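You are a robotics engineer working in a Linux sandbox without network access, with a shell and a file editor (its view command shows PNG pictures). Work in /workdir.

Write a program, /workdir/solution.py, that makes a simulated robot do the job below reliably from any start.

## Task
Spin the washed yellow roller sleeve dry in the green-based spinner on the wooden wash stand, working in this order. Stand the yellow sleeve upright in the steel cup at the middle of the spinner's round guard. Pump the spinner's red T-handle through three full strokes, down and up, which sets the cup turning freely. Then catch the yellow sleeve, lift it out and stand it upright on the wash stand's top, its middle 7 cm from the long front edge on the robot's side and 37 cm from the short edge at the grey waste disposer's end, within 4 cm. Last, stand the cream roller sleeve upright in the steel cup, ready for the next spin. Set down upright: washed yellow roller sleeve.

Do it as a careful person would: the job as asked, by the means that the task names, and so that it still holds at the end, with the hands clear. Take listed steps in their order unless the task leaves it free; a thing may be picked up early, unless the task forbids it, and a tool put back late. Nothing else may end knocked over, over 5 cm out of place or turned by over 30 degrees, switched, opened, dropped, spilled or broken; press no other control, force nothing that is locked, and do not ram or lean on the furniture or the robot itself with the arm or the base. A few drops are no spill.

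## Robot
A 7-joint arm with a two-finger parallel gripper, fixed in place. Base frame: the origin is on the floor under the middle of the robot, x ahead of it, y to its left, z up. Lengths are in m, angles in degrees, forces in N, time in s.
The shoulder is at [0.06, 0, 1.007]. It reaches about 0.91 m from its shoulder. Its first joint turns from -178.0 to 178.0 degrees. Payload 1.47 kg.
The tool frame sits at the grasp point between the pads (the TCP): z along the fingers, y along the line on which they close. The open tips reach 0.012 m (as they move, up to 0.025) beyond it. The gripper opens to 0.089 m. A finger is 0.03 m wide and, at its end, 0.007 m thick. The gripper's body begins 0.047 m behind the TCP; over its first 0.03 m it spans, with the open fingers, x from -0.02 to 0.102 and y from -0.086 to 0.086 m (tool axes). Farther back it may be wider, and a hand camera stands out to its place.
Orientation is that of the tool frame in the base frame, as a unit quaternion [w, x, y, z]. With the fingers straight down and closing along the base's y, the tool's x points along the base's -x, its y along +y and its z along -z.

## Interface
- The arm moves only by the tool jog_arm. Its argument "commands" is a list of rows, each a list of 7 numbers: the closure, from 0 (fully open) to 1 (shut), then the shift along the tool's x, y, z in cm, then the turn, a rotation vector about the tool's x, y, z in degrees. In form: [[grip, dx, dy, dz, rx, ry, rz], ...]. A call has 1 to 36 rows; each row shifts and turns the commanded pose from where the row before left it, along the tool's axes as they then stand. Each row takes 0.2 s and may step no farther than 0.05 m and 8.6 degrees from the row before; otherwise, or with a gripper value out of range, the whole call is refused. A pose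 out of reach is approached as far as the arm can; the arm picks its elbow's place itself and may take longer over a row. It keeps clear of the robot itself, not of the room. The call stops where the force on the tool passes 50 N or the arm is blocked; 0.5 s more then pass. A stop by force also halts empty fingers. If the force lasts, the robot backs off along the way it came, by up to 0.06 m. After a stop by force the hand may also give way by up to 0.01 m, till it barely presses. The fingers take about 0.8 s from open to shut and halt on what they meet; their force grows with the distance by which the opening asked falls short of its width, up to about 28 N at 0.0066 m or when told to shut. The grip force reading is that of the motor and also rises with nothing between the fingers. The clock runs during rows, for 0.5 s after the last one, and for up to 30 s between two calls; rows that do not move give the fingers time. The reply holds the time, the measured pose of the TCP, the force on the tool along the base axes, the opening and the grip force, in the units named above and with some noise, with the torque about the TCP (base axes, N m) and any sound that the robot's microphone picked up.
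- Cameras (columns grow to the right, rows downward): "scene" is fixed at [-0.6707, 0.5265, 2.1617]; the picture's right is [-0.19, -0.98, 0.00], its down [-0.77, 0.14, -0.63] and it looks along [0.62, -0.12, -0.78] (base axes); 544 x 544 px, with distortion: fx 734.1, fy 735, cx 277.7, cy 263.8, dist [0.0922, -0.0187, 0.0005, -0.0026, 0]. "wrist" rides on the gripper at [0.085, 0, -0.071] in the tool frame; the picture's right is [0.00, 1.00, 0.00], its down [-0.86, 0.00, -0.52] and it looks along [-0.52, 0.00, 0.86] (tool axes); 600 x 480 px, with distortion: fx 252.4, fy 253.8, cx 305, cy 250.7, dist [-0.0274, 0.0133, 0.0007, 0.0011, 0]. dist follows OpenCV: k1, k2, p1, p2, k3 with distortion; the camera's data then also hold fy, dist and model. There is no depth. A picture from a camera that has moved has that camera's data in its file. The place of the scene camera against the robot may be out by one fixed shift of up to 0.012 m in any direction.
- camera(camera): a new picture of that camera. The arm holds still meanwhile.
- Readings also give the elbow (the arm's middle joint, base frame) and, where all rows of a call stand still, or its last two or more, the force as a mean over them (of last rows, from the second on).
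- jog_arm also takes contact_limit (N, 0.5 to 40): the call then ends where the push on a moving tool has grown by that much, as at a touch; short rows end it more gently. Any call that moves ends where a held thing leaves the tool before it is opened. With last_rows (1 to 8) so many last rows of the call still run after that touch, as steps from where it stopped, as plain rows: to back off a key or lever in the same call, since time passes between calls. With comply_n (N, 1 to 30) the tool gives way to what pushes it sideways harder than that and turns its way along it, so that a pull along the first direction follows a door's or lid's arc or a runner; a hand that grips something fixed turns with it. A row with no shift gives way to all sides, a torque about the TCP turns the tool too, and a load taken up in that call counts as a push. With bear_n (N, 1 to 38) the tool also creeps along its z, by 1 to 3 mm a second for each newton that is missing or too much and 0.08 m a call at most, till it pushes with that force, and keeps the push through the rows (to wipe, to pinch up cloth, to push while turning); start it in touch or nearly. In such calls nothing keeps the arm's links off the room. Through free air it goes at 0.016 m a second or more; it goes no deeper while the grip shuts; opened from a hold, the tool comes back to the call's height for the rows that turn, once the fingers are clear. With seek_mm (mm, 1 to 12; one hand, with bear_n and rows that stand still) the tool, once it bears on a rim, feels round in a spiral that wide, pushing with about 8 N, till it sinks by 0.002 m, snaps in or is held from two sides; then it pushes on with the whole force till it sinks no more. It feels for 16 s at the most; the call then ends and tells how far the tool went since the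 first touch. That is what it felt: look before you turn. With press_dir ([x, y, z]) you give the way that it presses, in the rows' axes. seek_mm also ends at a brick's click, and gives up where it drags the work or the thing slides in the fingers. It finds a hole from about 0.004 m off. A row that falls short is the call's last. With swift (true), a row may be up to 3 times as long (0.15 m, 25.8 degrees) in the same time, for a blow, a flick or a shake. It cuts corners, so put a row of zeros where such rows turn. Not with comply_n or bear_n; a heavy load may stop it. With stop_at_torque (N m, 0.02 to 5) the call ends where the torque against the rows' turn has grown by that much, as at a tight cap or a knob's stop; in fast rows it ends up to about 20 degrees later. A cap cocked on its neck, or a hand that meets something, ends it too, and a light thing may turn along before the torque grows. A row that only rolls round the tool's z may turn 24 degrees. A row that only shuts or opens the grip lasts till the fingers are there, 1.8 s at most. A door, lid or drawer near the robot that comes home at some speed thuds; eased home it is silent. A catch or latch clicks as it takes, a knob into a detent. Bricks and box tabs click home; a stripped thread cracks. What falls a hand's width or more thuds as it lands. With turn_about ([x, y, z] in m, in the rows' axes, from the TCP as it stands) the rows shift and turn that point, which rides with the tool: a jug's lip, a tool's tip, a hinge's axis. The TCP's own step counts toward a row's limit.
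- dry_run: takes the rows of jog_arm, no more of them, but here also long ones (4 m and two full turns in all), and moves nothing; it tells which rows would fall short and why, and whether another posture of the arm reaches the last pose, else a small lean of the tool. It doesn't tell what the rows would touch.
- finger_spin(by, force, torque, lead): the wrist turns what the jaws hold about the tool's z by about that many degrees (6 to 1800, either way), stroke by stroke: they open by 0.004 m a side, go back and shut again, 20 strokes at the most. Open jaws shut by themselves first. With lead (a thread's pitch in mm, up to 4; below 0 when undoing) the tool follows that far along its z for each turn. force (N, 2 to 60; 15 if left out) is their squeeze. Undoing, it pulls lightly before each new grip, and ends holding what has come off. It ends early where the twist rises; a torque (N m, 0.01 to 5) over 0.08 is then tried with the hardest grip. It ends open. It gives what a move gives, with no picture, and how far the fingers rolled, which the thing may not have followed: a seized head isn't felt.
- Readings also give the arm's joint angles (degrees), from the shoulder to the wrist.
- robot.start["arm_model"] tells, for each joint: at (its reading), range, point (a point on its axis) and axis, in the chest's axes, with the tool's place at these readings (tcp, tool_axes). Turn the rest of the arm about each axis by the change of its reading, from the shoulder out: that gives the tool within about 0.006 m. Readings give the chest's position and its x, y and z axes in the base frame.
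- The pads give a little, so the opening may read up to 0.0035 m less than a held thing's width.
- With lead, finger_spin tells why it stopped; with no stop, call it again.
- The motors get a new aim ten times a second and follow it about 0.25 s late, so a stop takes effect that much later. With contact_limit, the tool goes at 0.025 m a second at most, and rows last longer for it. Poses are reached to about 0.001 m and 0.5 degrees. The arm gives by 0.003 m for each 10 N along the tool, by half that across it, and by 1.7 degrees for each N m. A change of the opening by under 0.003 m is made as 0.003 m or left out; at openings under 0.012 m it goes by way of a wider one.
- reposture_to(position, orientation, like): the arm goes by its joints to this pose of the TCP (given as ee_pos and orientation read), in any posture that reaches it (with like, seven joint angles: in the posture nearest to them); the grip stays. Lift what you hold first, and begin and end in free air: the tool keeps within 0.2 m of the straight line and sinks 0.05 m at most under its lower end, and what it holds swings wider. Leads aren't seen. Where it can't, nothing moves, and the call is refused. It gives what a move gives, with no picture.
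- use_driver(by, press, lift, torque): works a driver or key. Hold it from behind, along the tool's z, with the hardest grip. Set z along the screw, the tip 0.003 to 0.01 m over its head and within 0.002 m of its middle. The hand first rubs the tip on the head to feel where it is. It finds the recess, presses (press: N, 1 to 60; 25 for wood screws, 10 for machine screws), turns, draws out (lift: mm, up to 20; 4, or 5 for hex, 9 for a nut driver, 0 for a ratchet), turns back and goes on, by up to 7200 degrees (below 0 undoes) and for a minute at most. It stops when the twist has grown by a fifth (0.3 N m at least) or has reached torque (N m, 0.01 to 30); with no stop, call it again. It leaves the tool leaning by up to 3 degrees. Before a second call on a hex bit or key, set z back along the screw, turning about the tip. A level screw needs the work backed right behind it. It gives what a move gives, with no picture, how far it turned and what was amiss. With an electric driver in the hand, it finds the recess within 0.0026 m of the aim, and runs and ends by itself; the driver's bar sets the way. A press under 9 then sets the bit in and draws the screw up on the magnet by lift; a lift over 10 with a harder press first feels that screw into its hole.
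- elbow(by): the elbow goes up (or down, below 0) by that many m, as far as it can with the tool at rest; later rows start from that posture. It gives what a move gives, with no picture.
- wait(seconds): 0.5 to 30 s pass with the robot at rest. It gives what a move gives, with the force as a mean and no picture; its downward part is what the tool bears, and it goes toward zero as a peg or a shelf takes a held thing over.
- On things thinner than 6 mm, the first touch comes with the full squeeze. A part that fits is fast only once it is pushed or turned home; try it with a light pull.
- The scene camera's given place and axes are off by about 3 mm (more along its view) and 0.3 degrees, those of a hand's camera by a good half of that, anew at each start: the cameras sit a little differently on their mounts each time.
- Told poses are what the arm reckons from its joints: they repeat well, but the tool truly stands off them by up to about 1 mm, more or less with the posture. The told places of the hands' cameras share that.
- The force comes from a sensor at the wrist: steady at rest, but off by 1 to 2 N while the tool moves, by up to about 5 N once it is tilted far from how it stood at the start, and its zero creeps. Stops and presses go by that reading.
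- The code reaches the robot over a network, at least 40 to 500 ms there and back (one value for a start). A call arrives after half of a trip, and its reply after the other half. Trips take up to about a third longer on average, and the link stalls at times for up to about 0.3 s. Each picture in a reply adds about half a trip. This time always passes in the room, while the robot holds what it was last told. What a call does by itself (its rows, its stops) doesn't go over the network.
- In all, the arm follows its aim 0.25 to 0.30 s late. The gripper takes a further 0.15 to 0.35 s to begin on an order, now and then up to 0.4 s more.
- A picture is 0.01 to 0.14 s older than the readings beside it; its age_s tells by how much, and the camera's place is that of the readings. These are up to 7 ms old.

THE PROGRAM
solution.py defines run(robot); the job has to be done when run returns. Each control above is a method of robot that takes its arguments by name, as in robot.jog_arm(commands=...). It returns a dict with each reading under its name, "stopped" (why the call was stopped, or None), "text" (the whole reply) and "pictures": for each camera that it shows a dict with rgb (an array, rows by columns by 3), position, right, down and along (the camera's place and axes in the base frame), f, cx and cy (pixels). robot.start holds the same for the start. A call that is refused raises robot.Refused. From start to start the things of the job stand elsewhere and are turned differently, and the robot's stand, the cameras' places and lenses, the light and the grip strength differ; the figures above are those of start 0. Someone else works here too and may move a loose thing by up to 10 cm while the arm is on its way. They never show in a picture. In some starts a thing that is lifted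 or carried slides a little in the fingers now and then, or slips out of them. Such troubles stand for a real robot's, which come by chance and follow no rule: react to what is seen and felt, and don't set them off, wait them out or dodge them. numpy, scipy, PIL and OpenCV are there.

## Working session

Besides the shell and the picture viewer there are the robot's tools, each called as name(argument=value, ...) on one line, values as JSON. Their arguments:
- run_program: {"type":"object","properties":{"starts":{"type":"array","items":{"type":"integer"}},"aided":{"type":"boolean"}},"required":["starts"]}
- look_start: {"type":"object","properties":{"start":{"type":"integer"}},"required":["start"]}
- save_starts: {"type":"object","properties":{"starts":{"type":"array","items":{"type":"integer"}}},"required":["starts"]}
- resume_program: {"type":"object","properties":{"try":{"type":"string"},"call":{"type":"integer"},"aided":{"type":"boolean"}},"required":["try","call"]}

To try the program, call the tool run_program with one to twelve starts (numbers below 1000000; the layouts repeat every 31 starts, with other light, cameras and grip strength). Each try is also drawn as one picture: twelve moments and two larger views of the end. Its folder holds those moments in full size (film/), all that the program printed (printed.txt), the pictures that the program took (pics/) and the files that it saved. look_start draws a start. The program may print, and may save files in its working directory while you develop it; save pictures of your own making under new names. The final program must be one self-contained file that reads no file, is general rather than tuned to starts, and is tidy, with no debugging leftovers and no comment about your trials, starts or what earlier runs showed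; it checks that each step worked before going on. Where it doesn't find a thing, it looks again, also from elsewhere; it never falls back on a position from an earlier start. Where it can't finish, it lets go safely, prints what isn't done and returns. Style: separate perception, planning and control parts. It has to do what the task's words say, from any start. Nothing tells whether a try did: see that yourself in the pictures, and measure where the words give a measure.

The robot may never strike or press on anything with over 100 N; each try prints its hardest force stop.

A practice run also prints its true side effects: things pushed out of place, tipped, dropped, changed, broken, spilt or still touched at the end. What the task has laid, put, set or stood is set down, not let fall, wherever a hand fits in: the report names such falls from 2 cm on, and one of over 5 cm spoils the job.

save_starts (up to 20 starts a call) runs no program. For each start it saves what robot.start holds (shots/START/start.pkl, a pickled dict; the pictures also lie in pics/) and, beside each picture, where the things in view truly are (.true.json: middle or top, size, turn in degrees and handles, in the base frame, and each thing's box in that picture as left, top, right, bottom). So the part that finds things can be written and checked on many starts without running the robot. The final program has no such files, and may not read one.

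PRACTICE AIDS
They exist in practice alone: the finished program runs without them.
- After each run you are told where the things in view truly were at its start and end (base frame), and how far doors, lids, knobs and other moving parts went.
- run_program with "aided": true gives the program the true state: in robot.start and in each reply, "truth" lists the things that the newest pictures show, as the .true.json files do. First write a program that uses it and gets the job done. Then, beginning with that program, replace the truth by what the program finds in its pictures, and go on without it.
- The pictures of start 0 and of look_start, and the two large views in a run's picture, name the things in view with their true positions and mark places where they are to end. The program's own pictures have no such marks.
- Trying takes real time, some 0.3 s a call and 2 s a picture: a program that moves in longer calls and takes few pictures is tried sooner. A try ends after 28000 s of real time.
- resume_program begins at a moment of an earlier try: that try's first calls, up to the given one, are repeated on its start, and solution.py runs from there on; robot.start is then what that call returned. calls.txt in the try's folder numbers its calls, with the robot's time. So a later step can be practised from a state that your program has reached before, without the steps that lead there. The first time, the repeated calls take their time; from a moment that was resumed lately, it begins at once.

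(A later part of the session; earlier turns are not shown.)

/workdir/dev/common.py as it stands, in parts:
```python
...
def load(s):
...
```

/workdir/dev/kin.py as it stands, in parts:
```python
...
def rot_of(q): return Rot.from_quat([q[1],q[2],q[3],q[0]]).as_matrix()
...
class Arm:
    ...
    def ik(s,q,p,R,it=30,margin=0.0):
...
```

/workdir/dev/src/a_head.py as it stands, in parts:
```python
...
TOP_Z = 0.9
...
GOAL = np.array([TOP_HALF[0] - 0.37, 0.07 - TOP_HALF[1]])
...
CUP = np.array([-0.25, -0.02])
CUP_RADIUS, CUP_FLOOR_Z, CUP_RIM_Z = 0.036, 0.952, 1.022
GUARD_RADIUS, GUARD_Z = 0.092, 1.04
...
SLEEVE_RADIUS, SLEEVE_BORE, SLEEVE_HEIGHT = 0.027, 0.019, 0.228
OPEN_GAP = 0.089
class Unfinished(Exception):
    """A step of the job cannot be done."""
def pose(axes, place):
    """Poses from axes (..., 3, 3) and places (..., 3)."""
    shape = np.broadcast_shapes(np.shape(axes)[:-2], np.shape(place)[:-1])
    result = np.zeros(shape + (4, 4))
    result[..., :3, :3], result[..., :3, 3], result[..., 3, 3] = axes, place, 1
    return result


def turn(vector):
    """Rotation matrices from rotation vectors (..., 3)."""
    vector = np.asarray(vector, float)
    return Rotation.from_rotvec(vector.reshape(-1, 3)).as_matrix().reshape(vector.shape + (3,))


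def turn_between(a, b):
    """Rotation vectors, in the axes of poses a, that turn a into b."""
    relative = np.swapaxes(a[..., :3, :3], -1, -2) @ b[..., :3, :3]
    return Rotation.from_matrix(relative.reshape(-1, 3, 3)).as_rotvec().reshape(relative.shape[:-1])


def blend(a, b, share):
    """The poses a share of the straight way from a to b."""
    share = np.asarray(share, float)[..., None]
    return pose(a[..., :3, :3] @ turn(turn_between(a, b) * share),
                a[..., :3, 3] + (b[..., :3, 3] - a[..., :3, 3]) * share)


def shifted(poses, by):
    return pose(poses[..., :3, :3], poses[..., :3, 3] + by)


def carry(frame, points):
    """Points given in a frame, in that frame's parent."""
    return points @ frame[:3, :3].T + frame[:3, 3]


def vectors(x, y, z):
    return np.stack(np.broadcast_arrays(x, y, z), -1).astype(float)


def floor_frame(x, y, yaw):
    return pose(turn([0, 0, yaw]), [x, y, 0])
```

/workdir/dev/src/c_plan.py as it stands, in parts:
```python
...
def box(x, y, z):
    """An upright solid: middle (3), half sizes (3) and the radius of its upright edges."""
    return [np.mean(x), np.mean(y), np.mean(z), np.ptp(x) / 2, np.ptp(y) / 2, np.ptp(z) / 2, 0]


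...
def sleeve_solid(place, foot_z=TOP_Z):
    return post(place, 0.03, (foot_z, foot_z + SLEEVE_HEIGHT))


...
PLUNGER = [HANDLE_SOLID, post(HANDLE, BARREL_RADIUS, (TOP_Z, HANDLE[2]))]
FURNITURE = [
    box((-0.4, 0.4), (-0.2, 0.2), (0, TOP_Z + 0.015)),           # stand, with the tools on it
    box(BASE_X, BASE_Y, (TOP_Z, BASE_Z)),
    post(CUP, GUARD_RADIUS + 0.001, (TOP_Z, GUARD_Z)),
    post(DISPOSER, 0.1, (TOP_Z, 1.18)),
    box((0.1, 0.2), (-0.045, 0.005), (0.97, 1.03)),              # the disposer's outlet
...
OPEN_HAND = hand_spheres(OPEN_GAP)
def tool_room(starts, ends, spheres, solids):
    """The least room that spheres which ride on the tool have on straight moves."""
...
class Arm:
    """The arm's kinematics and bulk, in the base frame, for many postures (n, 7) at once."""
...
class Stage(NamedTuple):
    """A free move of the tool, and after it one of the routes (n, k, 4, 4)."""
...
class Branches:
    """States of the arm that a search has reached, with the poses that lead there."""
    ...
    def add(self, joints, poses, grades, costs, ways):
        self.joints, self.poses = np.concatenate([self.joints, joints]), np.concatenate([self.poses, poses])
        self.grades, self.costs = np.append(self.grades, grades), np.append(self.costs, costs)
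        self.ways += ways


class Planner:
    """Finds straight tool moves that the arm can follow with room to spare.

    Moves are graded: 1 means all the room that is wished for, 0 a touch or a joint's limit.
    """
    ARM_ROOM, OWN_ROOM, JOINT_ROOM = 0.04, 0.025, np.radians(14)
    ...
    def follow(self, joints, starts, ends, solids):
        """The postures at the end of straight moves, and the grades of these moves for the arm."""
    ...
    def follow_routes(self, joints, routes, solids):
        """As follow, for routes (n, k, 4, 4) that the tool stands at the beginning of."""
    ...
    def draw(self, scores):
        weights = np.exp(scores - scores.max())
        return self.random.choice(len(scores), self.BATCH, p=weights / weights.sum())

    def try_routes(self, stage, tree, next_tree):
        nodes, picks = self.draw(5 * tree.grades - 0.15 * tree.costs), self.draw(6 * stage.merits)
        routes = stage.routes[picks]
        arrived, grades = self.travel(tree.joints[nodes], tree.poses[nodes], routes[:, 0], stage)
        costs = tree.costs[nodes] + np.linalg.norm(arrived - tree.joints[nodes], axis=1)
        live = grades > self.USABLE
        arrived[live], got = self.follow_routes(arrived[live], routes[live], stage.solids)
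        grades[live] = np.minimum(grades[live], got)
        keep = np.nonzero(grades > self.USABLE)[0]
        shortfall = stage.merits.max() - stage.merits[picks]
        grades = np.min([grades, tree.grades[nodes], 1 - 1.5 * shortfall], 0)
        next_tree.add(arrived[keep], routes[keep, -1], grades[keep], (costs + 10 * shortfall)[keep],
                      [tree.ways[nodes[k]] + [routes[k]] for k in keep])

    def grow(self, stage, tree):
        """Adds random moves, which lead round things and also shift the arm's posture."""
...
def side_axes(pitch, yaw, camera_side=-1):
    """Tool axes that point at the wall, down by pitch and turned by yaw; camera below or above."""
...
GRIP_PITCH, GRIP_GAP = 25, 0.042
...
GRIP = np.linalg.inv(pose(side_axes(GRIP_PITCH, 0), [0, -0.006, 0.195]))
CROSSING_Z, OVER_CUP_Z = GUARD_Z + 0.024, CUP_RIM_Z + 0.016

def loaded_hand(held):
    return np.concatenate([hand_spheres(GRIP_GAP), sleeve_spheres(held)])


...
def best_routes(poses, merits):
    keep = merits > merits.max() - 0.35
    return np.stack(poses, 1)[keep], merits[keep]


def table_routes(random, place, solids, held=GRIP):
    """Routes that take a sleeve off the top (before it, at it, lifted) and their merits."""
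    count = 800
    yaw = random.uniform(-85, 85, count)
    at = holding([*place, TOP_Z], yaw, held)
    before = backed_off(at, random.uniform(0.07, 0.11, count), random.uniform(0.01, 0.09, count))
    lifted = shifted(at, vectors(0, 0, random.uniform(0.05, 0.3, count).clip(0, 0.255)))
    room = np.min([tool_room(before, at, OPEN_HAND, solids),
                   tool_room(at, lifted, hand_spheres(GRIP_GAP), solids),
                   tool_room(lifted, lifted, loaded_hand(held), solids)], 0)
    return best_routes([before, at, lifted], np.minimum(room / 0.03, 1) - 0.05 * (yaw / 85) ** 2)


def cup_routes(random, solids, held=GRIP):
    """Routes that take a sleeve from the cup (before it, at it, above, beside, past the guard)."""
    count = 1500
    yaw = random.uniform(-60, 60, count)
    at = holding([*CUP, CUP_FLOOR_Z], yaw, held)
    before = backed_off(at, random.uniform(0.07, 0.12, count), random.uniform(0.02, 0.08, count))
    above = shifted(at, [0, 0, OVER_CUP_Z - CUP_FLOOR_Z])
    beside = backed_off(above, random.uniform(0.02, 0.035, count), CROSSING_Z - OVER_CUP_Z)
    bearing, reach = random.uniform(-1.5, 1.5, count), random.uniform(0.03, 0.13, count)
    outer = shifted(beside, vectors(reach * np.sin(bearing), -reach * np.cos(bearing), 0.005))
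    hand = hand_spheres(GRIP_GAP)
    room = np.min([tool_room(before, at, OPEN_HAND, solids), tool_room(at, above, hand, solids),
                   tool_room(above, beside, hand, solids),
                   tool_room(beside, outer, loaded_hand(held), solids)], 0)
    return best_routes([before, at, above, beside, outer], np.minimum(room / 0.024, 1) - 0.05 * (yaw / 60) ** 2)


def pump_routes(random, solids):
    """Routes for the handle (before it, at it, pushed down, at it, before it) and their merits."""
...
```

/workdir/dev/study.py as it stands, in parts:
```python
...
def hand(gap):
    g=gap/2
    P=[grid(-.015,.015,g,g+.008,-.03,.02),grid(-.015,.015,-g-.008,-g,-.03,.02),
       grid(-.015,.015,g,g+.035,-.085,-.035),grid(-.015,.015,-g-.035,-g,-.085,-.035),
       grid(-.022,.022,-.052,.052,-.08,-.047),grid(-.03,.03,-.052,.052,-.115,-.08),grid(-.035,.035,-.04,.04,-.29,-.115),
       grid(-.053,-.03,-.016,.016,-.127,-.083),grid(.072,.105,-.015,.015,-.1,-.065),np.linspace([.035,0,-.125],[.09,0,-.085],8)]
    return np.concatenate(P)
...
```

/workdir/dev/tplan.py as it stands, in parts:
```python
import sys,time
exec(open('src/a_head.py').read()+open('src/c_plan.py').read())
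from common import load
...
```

```bash
cd /workdir/dev; python - <<'E'
s=open('src/c_plan.py').read()
s=s.replace("CROSSING_Z, OVER_CUP_Z = GUARD_Z + 0.024, CUP_RIM_Z + 0.016","OVER_CUP_Z, OVER_GUARD_Z, OVER_SLEEVE_Z = CUP_RIM_Z + 0.016, GUARD_Z + 0.024, TOP_Z + SLEEVE_HEIGHT + 0.026")
s=s.replace("CROSSING_Z - OVER_CUP_Z","OVER_GUARD_Z - OVER_CUP_Z")
s=s.replace("""    lifted = shifted(at, vectors(0, 0, random.uniform(0.05, 0.3, count).clip(0, 0.255)))
""","""    lift = random.choice([TOP_Z + 0.06, OVER_GUARD_Z, OVER_SLEEVE_Z], count, p=[0.2, 0.4, 0.4]) - TOP_Z
    lifted = shifted(at, vectors(0, 0, lift))
""")
s=s.replace('''(before it, at it, above, beside, past the guard)."""
    count = 1500''','''(before it, at it, above, beside, outside, lifted)."""
    count = 2500''')
s=s.replace("random.uniform(0.03, 0.13, count)\n","random.uniform(0.05, 0.16, count)\n")
s=s.replace("""-reach * np.cos(bearing), 0.005))
""","""-reach * np.cos(bearing), 0))
    lifted = shifted(outer, vectors(0, 0, random.choice([0, OVER_SLEEVE_Z - OVER_GUARD_Z], count, p=[0.25, 0.75])))
""")
s=s.replace("""                   tool_room(beside, outer, loaded_hand(held), solids)], 0)
    return best_routes([before, at, above, beside, outer], np.minimum(room / 0.024, 1) - 0.05 * (yaw / 60) ** 2)""","""                   tool_room(beside, outer, loaded_hand(held), solids),
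                   tool_room(outer, lifted, loaded_hand(held), solids)], 0)
    merits = np.minimum(room / 0.024, 1) - 0.05 * (yaw / 60) ** 2
    return best_routes([before, at, above, beside, outer, lifted], merits)""")
s=s.replace("""        costs = tree.costs[nodes] + np.linalg.norm(arrived - tree.joints[nodes], axis=1)
        live""","""        costs = (tree.costs[nodes] + np.linalg.norm(arrived - tree.joints[nodes], axis=1)
                 + 8 * np.linalg.norm(np.diff(routes[:, :, :3, 3], axis=1), axis=2).sum(1))
        live""")
s=s.replace("self.draw(5 * tree.grades - 0.15 * tree.costs)","self.draw(tree.promise())")
s=s.replace("""        self.ways += ways
""","""        self.ways += ways

    def promise(self):
        \"\"\"Scores that favour states with good grades, short ways and few others like them.\"\"\"
        cells = np.round(np.column_stack([self.poses[:, :3, 3] / 0.12, self.joints[:, 2::2] / 0.7]))
        _, cell, crowd = np.unique(cells, axis=0, return_inverse=True, return_counts=True)
        return 5 * self.grades - 0.1 * self.costs - np.log(crowd[cell.ravel()])
""")
open('src/c_plan.py','w').write(s)
E
export OMP_NUM_THREADS=1 OPENBLAS_NUM_THREADS=1; (python tplan.py 0 1 4 7 12 > o1.txt 2>&1 &  python tplan.py 22 24 25 26 28 17 > o2.txt 2>&1; wait); cat o1.txt o2.txt
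```

```text
start 0 shoulder [ 0.103 -0.538  1.007] yellow [ 0.047 -0.156] cream [-0.074 -0.175]
   in    t 0.5  1.1 vias [1, 1] rounds  4 grade 0.96 cost 12.6 arm 0.99 [0.999 1.   ] [ 89. -20.   8. 125. -67.  44. -94.]
   pump  t 0.1  1.5 vias [1]    rounds  9 grade 0.65 cost  7.0 arm 0.65 [0.725] [ 65. -15.  -4. 110.  15.  52.  16.]
   out   t 0.4  5.8 vias [2, 6] rounds 24 grade 0.50 cost 25.3 arm 0.50 [1.    0.987] [  84.  -88.  -31.  163.  -43.   38. -168.]
   cream t 0.4  0.5 vias [0, 0] rounds  1 grade 0.93 cost  7.6 arm 1.00 [1. 1.] [  67.  -21.   15.  125.  -52.   22. -115.]
start 1 shoulder [ 0.003 -0.638  1.007] yellow [-0.022 -0.166] cream [-0.143 -0.177]
   in    t 0.4  0.9 vias [1, 2] rounds  3 grade 1.00 cost 16.1 arm 1.00 [1. 1.] [ 95. -12. -11. 117. -72.  43. -94.]
   pump  t 0.1  0.4 vias [2]    rounds  2 grade 0.83 cost 10.4 arm 1.00 [0.881] [117. -23. -59. 116. -16.  28.  27.]
   out   t 0.4  0.7 vias [2, 0] rounds  2 grade 0.97 cost 14.8 arm 1.00 [1. 1.] [  70.  -56.  -22.  151.  -65.   28. -127.]
   cream t 0.4  0.7 vias [0, 0] rounds  1 grade 1.00 cost  5.4 arm 1.00 [1. 1.] [ 79. -12.  -4. 121. -73.  27. -97.]
start 4 shoulder [-0.19  -0.67   1.007] yellow [ 0.028 -0.178] cream [-0.171 -0.161]
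   in    t 0.4  1.3 vias [2, 1] rounds  4 grade 0.99 cost 15.4 arm 1.00 [1. 1.] [-97. -82.  51. 121. 107.  70. 135.]
   pump  t 0.1  0.4 vias [0]    rounds  1 grade 0.94 cost  3.6 arm 1.00 [0.986] [-129.  -60.   63.   91.   89.   89.  134.]
   out   t 0.4  0.7 vias [0, 0] rounds  1 grade 1.00 cost  8.8 arm 1.00 [1. 1.] [-118.  -35.   52.  125.   93.   87.   80.]
   cream t 0.4  0.7 vias [0, 0] rounds  1 grade 1.00 cost  5.9 arm 1.00 [1. 1.] [-93. -70.  56. 129. 112.  74. 111.]
start 7 shoulder [-0.23  -0.53   1.007] yellow [-0.001 -0.131] cream [-0.159 -0.157]
   in    t 0.4  0.8 vias [1, 2] rounds  3 grade 0.98 cost 16.5 arm 1.00 [1. 1.] [ 63. -52.  21. 145.  60.  28. 131.]
   pump  t 0.1  0.4 vias [1]    rounds  1 grade 0.87 cost  7.4 arm 1.00 [0.881] [ 99. -29. -32. 125.  28.  43. -29.]
   out   t 0.4  0.9 vias [2, 0] rounds  2 grade 0.86 cost 16.0 arm 0.86 [1. 1.] [ 56. -23. -30. 127.  57.  72.  80.]
   cream t 0.4  0.6 vias [0, 0] rounds  1 grade 1.00 cost  6.5 arm 1.00 [1. 1.] [ 50. -52.  25. 142.  73.  41. 118.]
start 12 shoulder [-0.033 -0.488  1.007] yellow [-0.005 -0.166] cream [-0.127 -0.158]
   in    t 0.4  6.0 vias [1, 0] rounds 18 grade 0.57 cost 11.3 arm 0.57 [1. 1.] [  22.  -46.  -18.  139.  -73.   51. -107.]
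   pump  t 0.1  1.3 vias [3]    rounds  7 grade 0.75 cost 11.3 arm 1.00 [0.802] [-11. -40. -27. 129.  -2.  47.  16.]
   out   t 0.4  0.6 vias [1, 0] rounds  1 grade 1.00 cost 12.9 arm 1.00 [1. 1.] [ 14. -80. -14. 150. 117. -64.  51.]
   cream t 0.4  0.6 vias [0, 0] rounds  1 grade 0.99 cost  6.1 arm 1.00 [1. 1.] [ 27. -21.  -5. 125. 110. -61.  92.]
start 22 shoulder [ 0.103 -0.538  1.007] yellow [-0.013 -0.129] cream [-0.112 -0.164]
   in FAIL
   pump  t 0.1  1.6 vias [0]    rounds  7 grade 0.72 cost  7.4 arm 0.92 [0.738] [ 34. -19.  21. 112.  28.  56.   8.]
   out   t 0.4  1.3 vias [2, 3] rounds  5 grade 0.96 cost 18.0 arm 1.00 [1. 1.] [  92.  -90.  -29.  160.  -51.   45. -159.]
   cream t 0.4  0.5 vias [0, 0] rounds  1 grade 1.00 cost  6.2 arm 1.00 [1. 1.] [ 81. -15.  12. 120. -67.  39. -95.]
start 24 shoulder [-0.28  -0.58   1.007] yellow [-0.036 -0.175] cream [-0.154 -0.162]
   in    t 0.4  0.4 vias [1, 0] rounds  1 grade 0.98 cost 14.9 arm 1.00 [1. 1.] [ 58. -40.  26. 139.  63.  20. 129.]
   pump  t 0.1  0.5 vias [1]    rounds  1 grade 0.86 cost  7.6 arm 1.00 [0.873] [126. -20. -61. 109.  26.  50. -29.]
   out   t 0.4  1.1 vias [2, 0] rounds  2 grade 1.00 cost 14.6 arm 1.00 [1. 1.] [ 45. -30.  -4. 135.  66.  39.  97.]
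   cream t 0.4  0.6 vias [0, 0] rounds  1 grade 1.00 cost  6.4 arm 1.00 [1. 1.] [ 53. -39.  16. 135.  69.  41. 110.]
start 25 shoulder [-0.09  -0.62   1.007] yellow [ 0.022 -0.163] cream [-0.166 -0.168]
   in    t 0.4  0.7 vias [2, 0] rounds  2 grade 0.87 cost 18.4 arm 0.87 [1. 1.] [ 82. -20. -34. 117. -78.  69. -89.]
   pump  t 0.1  0.4 vias [1]    rounds  1 grade 0.94 cost  6.3 arm 1.00 [0.956] [  97.  -58.  -59.  106.  -68.   68. -137.]
   out   t 0.4  0.7 vias [0, 0] rounds  1 grade 0.84 cost  8.7 arm 1.00 [1. 1.] [  53.  -94.  -49.  159. -101.   63. -127.]
   cream t 0.4  0.7 vias [0, 0] rounds  1 grade 1.00 cost  6.1 arm 1.00 [1. 1.] [  87.  -42.  -45.  128.  -91.   56. -102.]
start 26 shoulder [-0.198 -0.638  1.007] yellow [-0.012 -0.125] cream [-0.116 -0.161]
   in    t 0.4  0.4 vias [1, 0] rounds  1 grade 0.94 cost 14.1 arm 0.97 [0.985 1.   ] [ 27. -24.  24. 130.  40.   9. 148.]
   pump  t 0.1  2.2 vias [1]    rounds 10 grade 0.71 cost  7.7 arm 0.85 [0.765] [ 72.  17. -64.  79.  51.  82. -30.]
   out   t 0.4  0.7 vias [1, 0] rounds  1 grade 0.92 cost 12.2 arm 0.97 [1. 1.] [ 48. -35. -32. 142.  52.  18. 101.]
   cream t 0.4  0.5 vias [0, 0] rounds  1 grade 1.00 cost  6.7 arm 1.00 [1. 1.] [ 52. -20.   2. 132.  59.   4. 120.]
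start 28 shoulder [-0.14  -0.67   1.007] yellow [ 0.04  -0.161] cream [-0.101 -0.174]
   in    t 0.5  0.3 vias [1, 0] rounds  1 grade 1.00 cost 11.5 arm 1.00 [1. 1.] [  95.  -54.  -58.  127. -102.   54. -109.]
   pump  t 0.1  1.8 vias [2]    rounds 11 grade 0.69 cost  8.9 arm 0.87 [0.811] [115. -67. -62.  77. -63.  84.  31.]
   out   t 0.4  2.2 vias [4, 0] rounds  7 grade 0.76 cost 21.0 arm 0.76 [1.    0.999] [  60.  -95.  -55.  138.  -84.   54. -163.]
   cream t 0.4  0.7 vias [0, 0] rounds  1 grade 1.00 cost  6.1 arm 1.00 [1. 1.] [ 97. -31. -60. 116. -92.  58. -96.]
start 17 shoulder [ 0.11  -0.47   1.007] yellow [-0.061 -0.159] cream [-0.173 -0.157]
   in    t 0.4  1.0 vias [0, 0] rounds  2 grade 0.82 cost 11.0 arm 0.86 [0.996 1.   ] [ 35. -16.  24. 121. -64.  55. -87.]
   pump  t 0.1  0.4 vias [1]    rounds  1 grade 0.99 cost  5.8 arm 1.00 [0.991] [  58.  -32.  -18.  123.  -34.   57. -127.]
   out   t 0.5  0.8 vias [0, 0] rounds  1 grade 1.00 cost  8.8 arm 1.00 [1. 1.] [  56.  -76.    6.  165.  -58.   72. -101.]
   cream t 0.5  0.8 vias [0, 0] rounds  1 grade 1.00 cost  6.1 arm 1.00 [1. 1.] [ 56. -24.  -1. 127. -68.  44. -97.]
```

```bash
cd /workdir/dev; cat > tplan4.py <<'E'
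import sys,time
exec(open('src/a_head.py').read()+open('src/c_plan.py').read())
from common import load
from kin import rot_of
import kin
np.set_printoptions(precision=3,suppress=True,linewidth=170)
s=int(sys.argv[1])
d,th,R,c=load(s);stand=pose(R,c);inv=np.linalg.inv(stand)
ye,cr=[carry(inv,np.array(th[n]['centre']))[:2] for n in ('washed roller sleeve','roller sleeve')]
arm=Arm(d);P=Planner(arm,stand);q=np.radians(d['joint angles']);T=inv@pose(rot_of(d['orientation']),d['ee_pos']);A=kin.Arm(d)
fix=FURNITURE+PLUNGER;Y,C,K,G=sleeve_solid(ye),sleeve_solid(cr),sleeve_solid(CUP,CUP_FLOOR_Z),sleeve_solid(GOAL)
rng=P.random
def rev(r): return r[0][:,::-1],r[1]
st=[Stage(*table_routes(rng,ye,fix+[C]),fix+[C,Y]),Stage(*rev(cup_routes(rng,fix+[C])),fix+[C],GRIP)]
for S in st:
    k=rng.choice(len(S.routes),2000);TT=stand@S.routes[k,0]
    qq,e=A.ik(rng.uniform(A.lim[:,0],A.lim[:,1],(2000,7)),TT[:,:3,3],TT[:,:3,:3],40,0.2);ok=e<5e-4;qq=qq[ok];k=k[ok]
    q2,g=P.follow_routes(qq,S.routes[k],S.solids);print(len(g),(g>.7).sum())
    for i in np.nonzero(g>.7)[0][:25]:
        r=S.routes[k[i]];print(np.degrees(qq[i]).round(),np.degrees(q2[i]).round(),np.degrees(np.arctan2(-r[0,0,2],r[0,1,2])).round(),r[0,:3,3],r[-1,2,3].round(2))
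trees=[Branches() for _ in range(3)];trees[0].add(q[None],T[None],1,0,[[]])
for r in range(30):
    for S,a,b in zip(st,trees,trees[1:]):
        if a.ways: P.try_routes(S,a,b);P.grow(S,a)
    print(r,[(len(t.ways),round(t.grades.max(),2) if t.ways else 0) for t in trees])
t=trees[1]
for i in rng.choice(len(t.ways),20): print(np.degrees(t.joints[i]).round(),t.poses[i,:3,3],t.grades[i].round(2))
E
python tplan4.py 22
```

```text
779 327
[ 37. -67.  -3. 162.  58.  48. 106.] [ 37. -40.   5. 118.  50.  53. 129.] 37.0 [ 0.048 -0.212  1.129] 1.35
[ 32. -38. -16. 142.  57.  77.  79.] [ 39. -34.  -3. 139.  68.  64.  85.] 60.0 [ 0.087 -0.188  1.134] 1.15
[  5. -32.   8. 138.  68.  90.  72.] [  7. -26.  14. 103.  71.  93. 102.] 63.0 [ 0.06  -0.166  1.136] 1.35
[ 19. -39.  -1. 141.  66.  79.  82.] [ 23. -36.   9. 139.  74.  69.  84.] 57.0 [ 0.052 -0.171  1.162] 1.15
[-110.   71.  155.  162.   18.   30.  134.] [-101.   48.  161.  138.   20.   29.  142.] 39.0 [ 0.044 -0.2    1.144] 1.26
[-125.   44.  148.  147.   47.   63.   84.] [-116.   37.  160.  140.   57.   52.   91.] 60.0 [ 0.082 -0.185  1.108] 1.15
[ 12. -54.   1. 153.  67.  76.  86.] [ 14. -43.  15. 129.  72.  70. 103.] 47.0 [ 0.068 -0.206  1.134] 1.26
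[ 32. -36. -13. 136.  59.  80.  83.] [ 37. -32.  -2. 137.  68.  67.  83.] 62.0 [ 0.07  -0.174  1.173] 1.15
[-50.  79. 149. 131. 129. -57.  14.] [-19.  47. 142.  78. 128. -71.  10.] 44.0 [ 0.063 -0.208  1.166] 1.35
[ 41. -43. -14. 142.  57.  67.  90.] [ 45. -35.  -6. 126.  59.  63. 102.] 56.0 [ 0.052 -0.174  1.168] 1.26
[-123.   52.  151.  150.   43.   56.   94.] [-114.   39.  162.  128.   47.   52.  110.] 55.0 [ 0.075 -0.192  1.132] 1.26
[ 22. -43.  -6. 144.  63.  77.  84.] [ 26. -36.   6. 126.  67.  71.  99.] 55.0 [ 0.069 -0.188  1.156] 1.26
[ 74. -73. -32. 160.  11.  35. 132.] [ 87. -50. -25. 136.  15.  31. 142.] 44.0 [ 0.058 -0.204  1.144] 1.26
[ 39. -58.  -4. 160.  63.  48.  96.] [ 38. -38.   3. 116.  52.  58. 124.] 42.0 [ 0.04  -0.19   1.113] 1.35
[-17.  91. 158. 133. 102. -84.  36.] [ -5.  74. 153. 109.  98. -83.  32.] 43.0 [ 0.043 -0.189  1.173] 1.26
[ 61. -48. -35. 145.  42.  61.  90.] [ 70. -32. -22. 109.  44.  65. 117.] 60.0 [ 0.086 -0.187  1.128] 1.35
[ -76.   47.  123.  119. -164.  -47.  -63.] [ -63.   29.  121.   95. -157.  -53.  -54.] 53.0 [ 0.058 -0.183  1.159] 1.26
[-88.  61. 130. 137.  16.  55. 110.] [-77.  53. 131. 139.  21.  41. 111.] 66.0 [ 0.076 -0.169  1.163] 1.15
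[102. -65. -32. 139. 152. -36.  -1.] [133. -32. -42.  79. 155. -58.  -0.] 37.0 [ 0.048 -0.212  1.129] 1.35
[-26.  90. 150. 121. 120. -74.   9.] [-11.  72. 148.  99. 116. -75.  11.] 56.0 [ 0.063 -0.181  1.17 ] 1.26
[-76.  72. 122. 142.  -2.  48. 120.] [-59.  51. 136. 106.   5.  59. 138.] 68.0 [ 0.057 -0.158  1.123] 1.35
[  86.  -48.  -41.  125. -164.  -44.  -52.] [ 100.  -16.  -47.   77. -152.  -61.  -41.] 42.0 [ 0.061 -0.211  1.183] 1.35
[ 99. -83. -47. 149. -19.  45. 148.] [119. -56. -38. 115. -14.  49. 160.] 53.0 [ 0.067 -0.189  1.164] 1.35
[-120.   44.  147.  139.   44.   67.   91.] [-113.   35.  158.  124.   49.   61.  104.] 62.0 [ 0.083 -0.181  1.16 ] 1.26
[-125.   23.  143.  128. -124.  -64. -100.] [-119.   14.  153.  102. -124.  -63.  -76.] 49.0 [ 0.062 -0.195  1.16 ] 1.26
649 116
[ 55.  -8.  41.  92. 140. -43.  52.] [ 61.  -6.  40. 106. 121. -37.  75.] 18.0 [-0.204 -0.128  1.259] 1.19
[  17.   42.  123.  105. -101.  105.  -93.] [  20.   43.  116.  113. -102.  103.  -83.] -6.0 [-0.238 -0.127  1.259] 1.18
[  91.  -23.   -7.  120.  -57.   33. -118.] [ 92. -19.  -1. 124. -68.  36. -99.] 10.0 [-0.171 -0.086  1.259] 1.2
[ 74.  39.  79.  57.  78. -84.  66.] [ 19.  33. 110. 114.  82. -75.  94.] 16.0 [-0.334 -0.119  1.259] 1.17
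[  53.   54.  125.   83. -135.  132. -112.] [  46.   69.  123.  107. -134.  136.  -97.] -10.0 [-0.264 -0.14   1.349] 1.21
[  94.   33.   62.   45. -109.  130. -102.] [ 73.  36.  68.  68. -98. 119. -82.] -32.0 [-0.291 -0.187  1.349] 1.22
[  55.  -25.   25.  123.  -22.   18. -145.] [  48.  -22.   28.  132.  -45.    5. -123.] 21.0 [-0.227 -0.108  1.259] 1.17
[106.  -6.  -3. 101. -64.  60. -99.] [107. -13.  -3. 118. -70.  57. -88.] -1.0 [-0.279 -0.11   1.259] 1.18
[ -73.   27.  164.  110.  -43.   38. -141.] [ -81.   22.  162.  130.  -70.   16. -111.] 24.0 [-0.196 -0.122  1.349] 1.18
[-43.   9. 158. 102. -68.  68. -96.] [-48.  17. 151. 115. -75.  57. -94.] 3.0 [-0.315 -0.175  1.259] 1.22
[  21.   55.  136.  100. -106.   98. -117.] [   7.   71.  131.  124. -113.   91. -111.] 19.0 [-0.261 -0.143  1.349] 1.22
[ -48.   20.  154.  114.  -69.   46. -108.] [ -53.   26.  145.  124.  -77.   35. -107.] 20.0 [-0.292 -0.155  1.259] 1.21
[  71.   54.  100.   66. -132.  124. -100.] [  47.   58.  113.  100. -122.  132.  -85.] -17.0 [-0.361 -0.109  1.259] 1.19
[-152.  -58.  -53.  106. -120.  129.  -96.] [-138.  -60.  -69.  103. -123.  127.  -86.] -16.0 [-0.186 -0.107  1.259] 1.17
[ 116.  -19.  -14.  102.  -53.   48. -125.] [ 110.  -23.  -21.  124.  -69.   29. -110.] 19.0 [-0.261 -0.143  1.349] 1.22
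[-139.  -57.  -61.   96. -123.  116. -101.] [-152.  -65.  -57.  114. -122.  117.  -96.] -2.0 [-0.303 -0.109  1.259] 1.2
[-114.  -49.  -75.   79. -124.  144.  -88.] [-119.  -55.  -78.   79. -127.  134.  -88.] -29.0 [-0.29  -0.192  1.259] 1.21
[  -1.   40.  136.  100.  -92.   92. -110.] [  -0.   42.  122.  119. -100.   82.  -91.] 5.0 [-0.203 -0.129  1.349] 1.19
[164.  -3. -57.  96. -67.  65. -98.] [163. -18. -52. 112. -82.  69. -88.] -2.0 [-0.303 -0.109  1.259] 1.2
[ 104.  -24.  -12.  107.  -51.   47. -128.] [ 103.  -25.   -7.  124.  -66.   41. -105.] 12.0 [-0.179 -0.111  1.349] 1.23
[ -18.   31.  132.  111.  -86.   70. -100.] [-21.  30. 136. 123. -87.  70. -88.] 5.0 [-0.22  -0.099  1.259] 1.19
[  11.   67.  135.  119. -108.   90. -115.] [   2.   75.  133.  130. -111.   87. -114.] 24.0 [-0.243 -0.132  1.259] 1.21
[-122.  -62.  -60.   93. -133.  127. -102.] [-144.  -72.  -52.  116. -131.  127. -102.] -1.0 [-0.352 -0.171  1.259] 1.22
[  66.   -7.   28.   93.  -34.   37. -137.] [  70.  -22.    8.  129.  -32.   10. -143.] 26.0 [-0.336 -0.124  1.349] 1.22
[  63.  -16.   29.  100.  -31.   38. -137.] [  67.  -29.   12.  136.  -41.   11. -130.] 22.0 [-0.302 -0.148  1.349] 1.2
0 [(74, np.float64(1.0)), (0, 0), (0, 0)]
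1 [(146, np.float64(1.0)), (48, np.float64(1.0)), (0, 0)]
2 [(218, np.float64(1.0)), (111, np.float64(1.0)), (0, 0)]
3 [(289, np.float64(1.0)), (165, np.float64(1.0)), (0, 0)]
4 [(359, np.float64(1.0)), (221, np.float64(1.0)), (0, 0)]
5 [(424, np.float64(1.0)), (296, np.float64(1.0)), (0, 0)]
6 [(488, np.float64(1.0)), (355, np.float64(1.0)), (0, 0)]
7 [(554, np.float64(1.0)), (417, np.float64(1.0)), (0, 0)]
8 [(623, np.float64(1.0)), (500, np.float64(1.0)), (0, 0)]
9 [(696, np.float64(1.0)), (582, np.float64(1.0)), (0, 0)]
10 [(775, np.float64(1.0)), (648, np.float64(1.0)), (0, 0)]
11 [(840, np.float64(1.0)), (738, np.float64(1.0)), (0, 0)]
12 [(911, np.float64(1.0)), (824, np.float64(1.0)), (0, 0)]
13 [(988, np.float64(1.0)), (907, np.float64(1.0)), (0, 0)]
14 [(1059, np.float64(1.0)), (992, np.float64(1.0)), (0, 0)]
15 [(1119, np.float64(1.0)), (1067, np.float64(1.0)), (0, 0)]
16 [(1188, np.float64(1.0)), (1160, np.float64(1.0)), (0, 0)]
17 [(1253, np.float64(1.0)), (1242, np.float64(1.0)), (0, 0)]
18 [(1323, np.float64(1.0)), (1327, np.float64(1.0)), (0, 0)]
19 [(1393, np.float64(1.0)), (1428, np.float64(1.0)), (0, 0)]
20 [(1467, np.float64(1.0)), (1524, np.float64(1.0)), (0, 0)]
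21 [(1529, np.float64(1.0)), (1609, np.float64(1.0)), (0, 0)]
22 [(1597, np.float64(1.0)), (1709, np.float64(1.0)), (0, 0)]
23 [(1658, np.float64(1.0)), (1802, np.float64(1.0)), (0, 0)]
24 [(1731, np.float64(1.0)), (1908, np.float64(1.0)), (0, 0)]
25 [(1796, np.float64(1.0)), (1989, np.float64(1.0)), (0, 0)]
26 [(1854, np.float64(1.0)), (2077, np.float64(1.0)), (0, 0)]
27 [(1924, np.float64(1.0)), (2177, np.float64(1.0)), (0, 0)]
28 [(1999, np.float64(1.0)), (2270, np.float64(1.0)), (0, 0)]
29 [(2061, np.float64(1.0)), (2381, np.float64(1.0)), (0, 0)]
[ 28. -38.   8. 142.  74.  63.  87.] [-0.009 -0.133  1.155] 0.78
[ -9. -93.  15. 145.  70.  82. 136.] [-0.012 -0.261  1.249] 0.53
[ 14. -51.  26. 117.  70.  65. 129.] [-0.141 -0.18   1.349] 0.99
[ 35. -26. -11. 102.  58.  86. 108.] [ 0.052 -0.148  1.368] 0.97
[  4. -64.  14. 123.  68.  79. 130.] [-0.044 -0.23   1.353] 1.0
[ 46. -23.  18.  97.  62.  69. 119.] [-0.238 -0.194  1.389] 0.97
[ 31.  -2.   4.  70.  46.  65. 133.] [0.062 0.019 1.445] 0.99
[ 16. -27.   7.  88.  62.  86. 124.] [ 0.001 -0.158  1.46 ] 0.97
[ 10. -39.  15. 126.  73.  79.  97.] [-0.009 -0.133  1.259] 0.95
[  7. -23.  21. 120.  74.  83.  84.] [-0.02  -0.091  1.21 ] 0.77
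[ 48. -35. -11.  95.  63. 107. 115.] [-0.063 -0.321  1.435] 0.97
[ 22. -16.   7.  85.  63.  86. 116.] [-0.008 -0.101  1.424] 0.86
[  7. -55.  18. 112.  60.  70. 140.] [-0.051 -0.2    1.403] 0.99
[ 26. -49.  22. 121.  79.  86. 109.] [-0.213 -0.279  1.316] 1.0
[ 16. -42.  16. 143.  79.  66.  88.] [-0.009 -0.133  1.155] 0.7
[ 26. -31.  26.  97.  76.  87. 115.] [-0.245 -0.258  1.403] 0.77
[ 26. -10. -13.  69.  64. 101. 119.] [ 0.102 -0.138  1.474] 0.99
[ 29. -46.  25. 124.  82.  87. 101.] [-0.241 -0.292  1.28 ] 0.99
[ 23. -29.   5. 107.  65.  81. 107.] [-0.008 -0.133  1.349] 0.53
[ 22. -33. -32. 115.  46. 123.  78.] [ 0.175 -0.336  1.257] 0.89
```

```bash
cd /workdir/dev; cat >> src/c_plan.py <<'E'
def view_routes(random, camera, targets, solids, reach, elevation, azimuth=(-50, 50)):
    """Tool poses from which the hand's camera shows all the targets, and their merits."""
    count = 4000
    pitch, yaw = random.uniform(*elevation, count), random.uniform(*azimuth, count)
    sight = side_axes(pitch, yaw)
    roll = random.choice([0, np.pi], count) + random.normal(0, 0.6, count)
    axes = sight @ turn(vectors(0, 0, roll)) @ turn(random.normal([0, 0.17, 0], [0.15, 0.15, 0], (count, 3)))
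    middle = (targets.min(0) + targets.max(0)) / 2
    eyes = middle - sight[:, :, 2] * random.uniform(*reach, (count, 1))
    poses = pose(axes, eyes - axes @ camera[:3, 3])
    seen = (targets - eyes[:, None]) @ (axes @ camera[:3, :3])
    right, down = seen[..., 0] / seen[..., 2], seen[..., 1] / seen[..., 2]
    poses = poses[((seen[..., 2] > 0) & (np.abs(right) < 1.05) & (down > -0.9) & (down < 0.15)).all(1)]
    if not len(poses):
        raise Unfinished("the hand's camera has no place to look from")
    return best_routes([poses], np.minimum(tool_room(poses, poses, OPEN_HAND, solids) / 0.04, 1))


E
cat > src/d_control.py <<'E'
# ======================================================================================
# Control
# ======================================================================================

class Hand:
    """Moves the tool and the fingers, and keeps the latest readings. Poses are in the base frame."""

    def __init__(self, robot):
        self.robot, self.readings = robot, robot.start
        self.closure = 0.0

    @property
    def pose(self):
        w, x, y, z = self.readings["orientation"]
        return pose(Rotation.from_quat([x, y, z, w]).as_matrix(), self.readings["ee_pos"])

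    @property
    def joints(self):
        return np.radians(self.readings["joint angles"])

    @property
    def gap(self):
        return self.readings["finger_gap"]

    def jog(self, steps, **options):
        """Runs steps (shift in m and turn in radians, along the tool's axes); tells why it stopped."""
        rows = [[self.closure, *(100 * step[:3]).tolist(), *np.degrees(step[3:]).tolist()] for step in steps]
        for first in range(0, len(rows), 36):
            self.readings = self.robot.jog_arm(commands=rows[first:first + 36], **options)
            if self.readings["stopped"]:
                break
        return self.readings["stopped"]

    def move(self, goal, pace=1.0):
        """Goes straight to a pose, starting and ending softly; tells why it stopped."""
        start = self.pose
        twist = turn_between(start, goal)
        size = max(np.linalg.norm(goal[:3, 3] - start[:3, 3]) / 0.04, np.linalg.norm(twist) / 0.14) / pace
        count = int(np.ceil(size)) + (2 if size > 0.3 else 0)
        speeds = np.minimum(np.minimum(np.arange(count), np.arange(count)[::-1]) * 0.5 + 0.3, 1)
        speeds = speeds if speeds.sum() >= size else np.insert(speeds, count // 2, 1)
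        poses = blend(start, goal, np.append(0, np.cumsum(speeds)) / speeds.sum())
        shifts = np.einsum("nji,nj->ni", poses[:-1, :3, :3], np.diff(poses[:, :3, 3], axis=0))
        turns = twist * (speeds / speeds.sum())[:, None]
        return self.jog(np.vstack([np.hstack([shifts, turns]), np.zeros(6)]))

    def raise_by(self, height, step, **options):
        """Shifts the commanded pose straight up or down, which also suits a tool in contact."""
        count = int(np.ceil(abs(height) / step))
        return self.jog([np.append(self.pose[2, :3] * height / count, np.zeros(3))] * count, **options)

    def set_gap(self, gap):
        self.closure = float(np.clip(1 - gap / OPEN_GAP, 0, 1))
        return self.jog(np.zeros((3, 6)))

    def picture(self, camera):
        return self.robot.camera(camera=camera)["pictures"][camera]


E
cat > aided1.py <<'E'
import pickle
np.set_printoptions(precision=4,suppress=True,linewidth=200)
NAMES={'yellow':'washed roller sleeve','cream':'roller sleeve'}
class Job:
    def __init__(s,robot):
        s.robot=robot;s.hand=Hand(robot);s.th={};s.rec=[];s.truth(robot.start);th=s.th
        yaw=np.radians(th['wash stand top']['yaw'] if 'wash stand top' in th else th['roller spinner cup']['yaw'])
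        R=turn([0,0,yaw]);c=np.array(th['wash stand top']['top']) if 'wash stand top' in th else np.array(th['roller spinner plunger']['centre'])-R@[-.1,-.02,0]
        s.stand=floor_frame(c[0],c[1],yaw);s.inv=np.linalg.inv(s.stand);s.pl=Planner(Arm(robot.start),s.stand);s.rng=s.pl.random
        p=robot.start['pictures']['wrist'];s.cam=np.linalg.inv(s.hand.pose)@pose(np.array([p['right'],p['down'],p['along']]).T,p['position'])
    def truth(s,r):
        t=r.get('truth') or []
        if isinstance(t,dict): t=t.get('things',[])
        for x in t: s.th[x['name']]=x
        return [x['name'] for x in t]
    def at(s,n): return carry(s.inv,np.array(s.th[NAMES[n]]['centre']))
    @property
    def tool(s): return s.inv@s.hand.pose
    def look(s,tag,cam='wrist'):
        r=s.robot.camera(camera=cam);seen=s.truth(r)
        p=dict(r['pictures'][cam]);p['rgb']=cv2.imencode('.png',p['rgb'])[1]
        s.rec.append(dict(tag=tag,cam=cam,pic=p,tool=s.hand.pose,gap=s.hand.gap,truth={k:s.th[k] for k in seen}))
        print('   look',tag,[(n,s.at(n).round(3).tolist(),s.th[NAMES[n]].get('tilt')) for n in NAMES if NAMES[n] in seen])
    def go(s,T,pace=1.0,tag=''):
        pred,g=s.pl.follow(s.hand.joints[None],s.tool[None],T[None],FURNITURE)
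        st=s.hand.move(s.stand@T,pace);e=s.tool[:3,3]-T[:3,3]
        print('  %-8s t %.1f err %s %.1f dq %s g %.2f gap %.4f F %s %s'%(tag,s.hand.readings['clock'],(e*1000).round(1),np.degrees(np.linalg.norm(turn_between(s.tool,T))),np.degrees(s.hand.joints-pred[0]).round(),g[0],s.hand.gap,s.hand.readings['force'],st or ''))
        if np.linalg.norm(e)>0.01 and not st: raise Unfinished('off')
        return st
    def plan(s,st):
        steps=s.pl.plan(s.hand.joints,s.tool,st);print(' plan',s.pl.info,[len(w) for w,_ in steps]);return steps
    def view(s,tag,targets,solids,*a):
        (way,route),=s.plan([Stage(*view_routes(s.rng,s.cam,np.array(targets),solids,*a),solids)])
        for T in way+[route[0]]: s.go(T,tag=tag)
        s.look(tag)
    def transfer(s,name,src_cup,dst_cup):
        other='cream' if name=='yellow' else 'yellow';fix=FURNITURE+PLUNGER
        rev=lambda r:(r[0][:,::-1],r[1])
        for attempt in range(4):
            sol=fix+[sleeve_solid(s.at(other)[:2])];P=s.at(name);O=s.at(other)
            a=Stage(*cup_routes(s.rng,sol),sol+[sleeve_solid(CUP,CUP_FLOOR_Z)]) if src_cup else Stage(*table_routes(s.rng,P[:2],sol),sol+[sleeve_solid(P[:2])])
            b=Stage(*rev(cup_routes(s.rng,sol) if dst_cup else table_routes(s.rng,GOAL,sol)),sol,GRIP)
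            (w1,r1),(w2,r2)=s.plan([a,b])
            for T in w1+[r1[0]]: s.go(T,tag='to')
            s.look('before '+name);s.look('scene','scene')
            if np.linalg.norm((s.at(name)-P)[:2])>0.004 or np.linalg.norm((s.at(other)-O)[:2])>0.004: print('MOVED',s.at(name)-P,s.at(other)-O);continue
            if src_cup: r1=r1.copy();r1[:3]=shifted(r1[:3],[*(P[:2]-CUP),0])
            s.go(r1[1],0.5,'at');s.look('at '+name)
            if np.linalg.norm((s.at(name)-P)[:2])>0.004: print('MOVED late',s.at(name)-P);s.go(r1[0],0.5);continue
            break
        s.hand.set_gap(GRIP_GAP);print('  gap',s.hand.gap,s.hand.readings['finger_force'],s.hand.readings['clock']);s.look('gripped '+name)
        path=list(r1[2:])+w2+list(r2[:-2]);prev=r1[1]
        for T in path:
            if np.allclose(T,prev): continue
            prev=T;st=s.go(T,0.6,'carry');s.look('carry '+name)
            print('      in hand',(s.at(name)-carry(s.tool@GRIP,np.array([0,0,SLEEVE_HEIGHT/2]))).round(4)*1000,s.hand.gap)
            if st or s.hand.gap<0.02:
                s.hand.jog(np.zeros((10,6)));s.look('lost');s.look('lost','scene');raise Unfinished('lost')
        off=s.at(name)-carry(s.tool@GRIP,np.array([0,0,SLEEVE_HEIGHT/2]))
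        s.go(shifted(r2[-3],-off),0.5,'align')
        T=shifted(r2[-2],-off)
        if not dst_cup: s.go(shifted(T,[0,0,0.02]),0.6,'down')
        st=s.hand.raise_by(T[2,3]-s.tool[2,3]-0.005,0.005,contact_limit=2);print('  lower',st,(s.tool[:3,3]-T[:3,3])*1000,s.hand.readings['force'],s.hand.readings['clock'])
        s.look('seated '+name)
        if s.tool[2,3]-T[2,3]>0.02: raise Unfinished('rim')
        s.hand.set_gap(OPEN_GAP);print('  gap',s.hand.gap);s.look('released '+name)
        s.go(r2[-1],0.5,'back');s.look('after '+name)
    def pump(s):
        sol=[sleeve_solid(s.at('cream')[:2]),sleeve_solid(CUP,CUP_FLOOR_Z)]
        (way,r),=s.plan([Stage(*pump_routes(s.rng,FURNITURE+sol),FURNITURE+PLUNGER+sol)])
        for T in way+[r[0]]: s.go(T,tag='to')
        s.look('before handle');s.go(r[1],0.5,'at');s.hand.set_gap(0);h=s.hand;print('  gap',h.gap,h.readings['finger_force'],h.readings['force'],r[1][:3,2]);z0=s.tool[2,3]
        for k in range(3):
            st=h.raise_by(-0.078,0.026);print('  down',st,s.tool[:3,3]-r[1][:3,3],h.readings['force'],h.readings['clock'])
            st=h.raise_by(-0.03,0.005,contact_limit=8);print('  down',st,s.tool[:3,3]-r[1][:3,3],h.readings['force'],h.readings['clock'])
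            if k==0: s.look('pushed');print(s.th['roller spinner plunger']['now'])
            st=h.raise_by(z0-s.tool[2,3]+abs(h.readings['force'][2])*0.00025,0.03);print('  up',st,s.tool[:3,3]-r[1][:3,3],h.readings['force'],h.readings['clock'])
            if k!=1: s.look('risen');print(s.th['roller spinner plunger']['now'])
        h.set_gap(OPEN_GAP);s.go(r[-1],0.5,'back');s.look('after handle')
    def run(s):
        blind=FURNITURE+[box((-.4,.2),(-.2,.1),(.9,1.16))]
        zone=[(x,-.17,z) for x in(-.38,.08) for z in(.9,1.13)]+[(-.34,.07,1.04),(-.1,.03,1.14)]
        s.view('over',zone,blind,(.35,.6),(35,65))
        sol=FURNITURE+PLUNGER+[sleeve_solid(s.at(n)[:2]) for n in NAMES]
        s.view('cup',[(x,y,z) for x in(-.345,-.09) for y in(-.11,.07) for z in (.94,1.1)],sol,(.25,.33),(45,70))
        az=np.degrees(np.arctan2(-s.rec[0]['pic']['along'] @ s.stand[:3,0],s.rec[0]['pic']['along']@s.stand[:3,1]))
        s.view('over2',[(*s.at(n)[:2],z) for n in NAMES for z in(.9,1.13)]+[(-.25,-.02,1.02)],sol,(.28,.4),(40,65))
        s.transfer('yellow',False,True);s.pump();s.transfer('yellow',True,False);s.transfer('cream',False,True)
def run(robot):
    j=Job(robot)
    try: j.run()
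    except Unfinished as e: print('NOT DONE',e)
    finally: pickle.dump(dict(rec=j.rec,stand=j.stand),open('rec.pkl','wb'))
E
cat src/a_head.py src/c_plan.py src/d_control.py aided1.py > ../solution.py; python -c "
import sys;sys.path.insert(0,'..');import solution"
```

```text
(no output)
```

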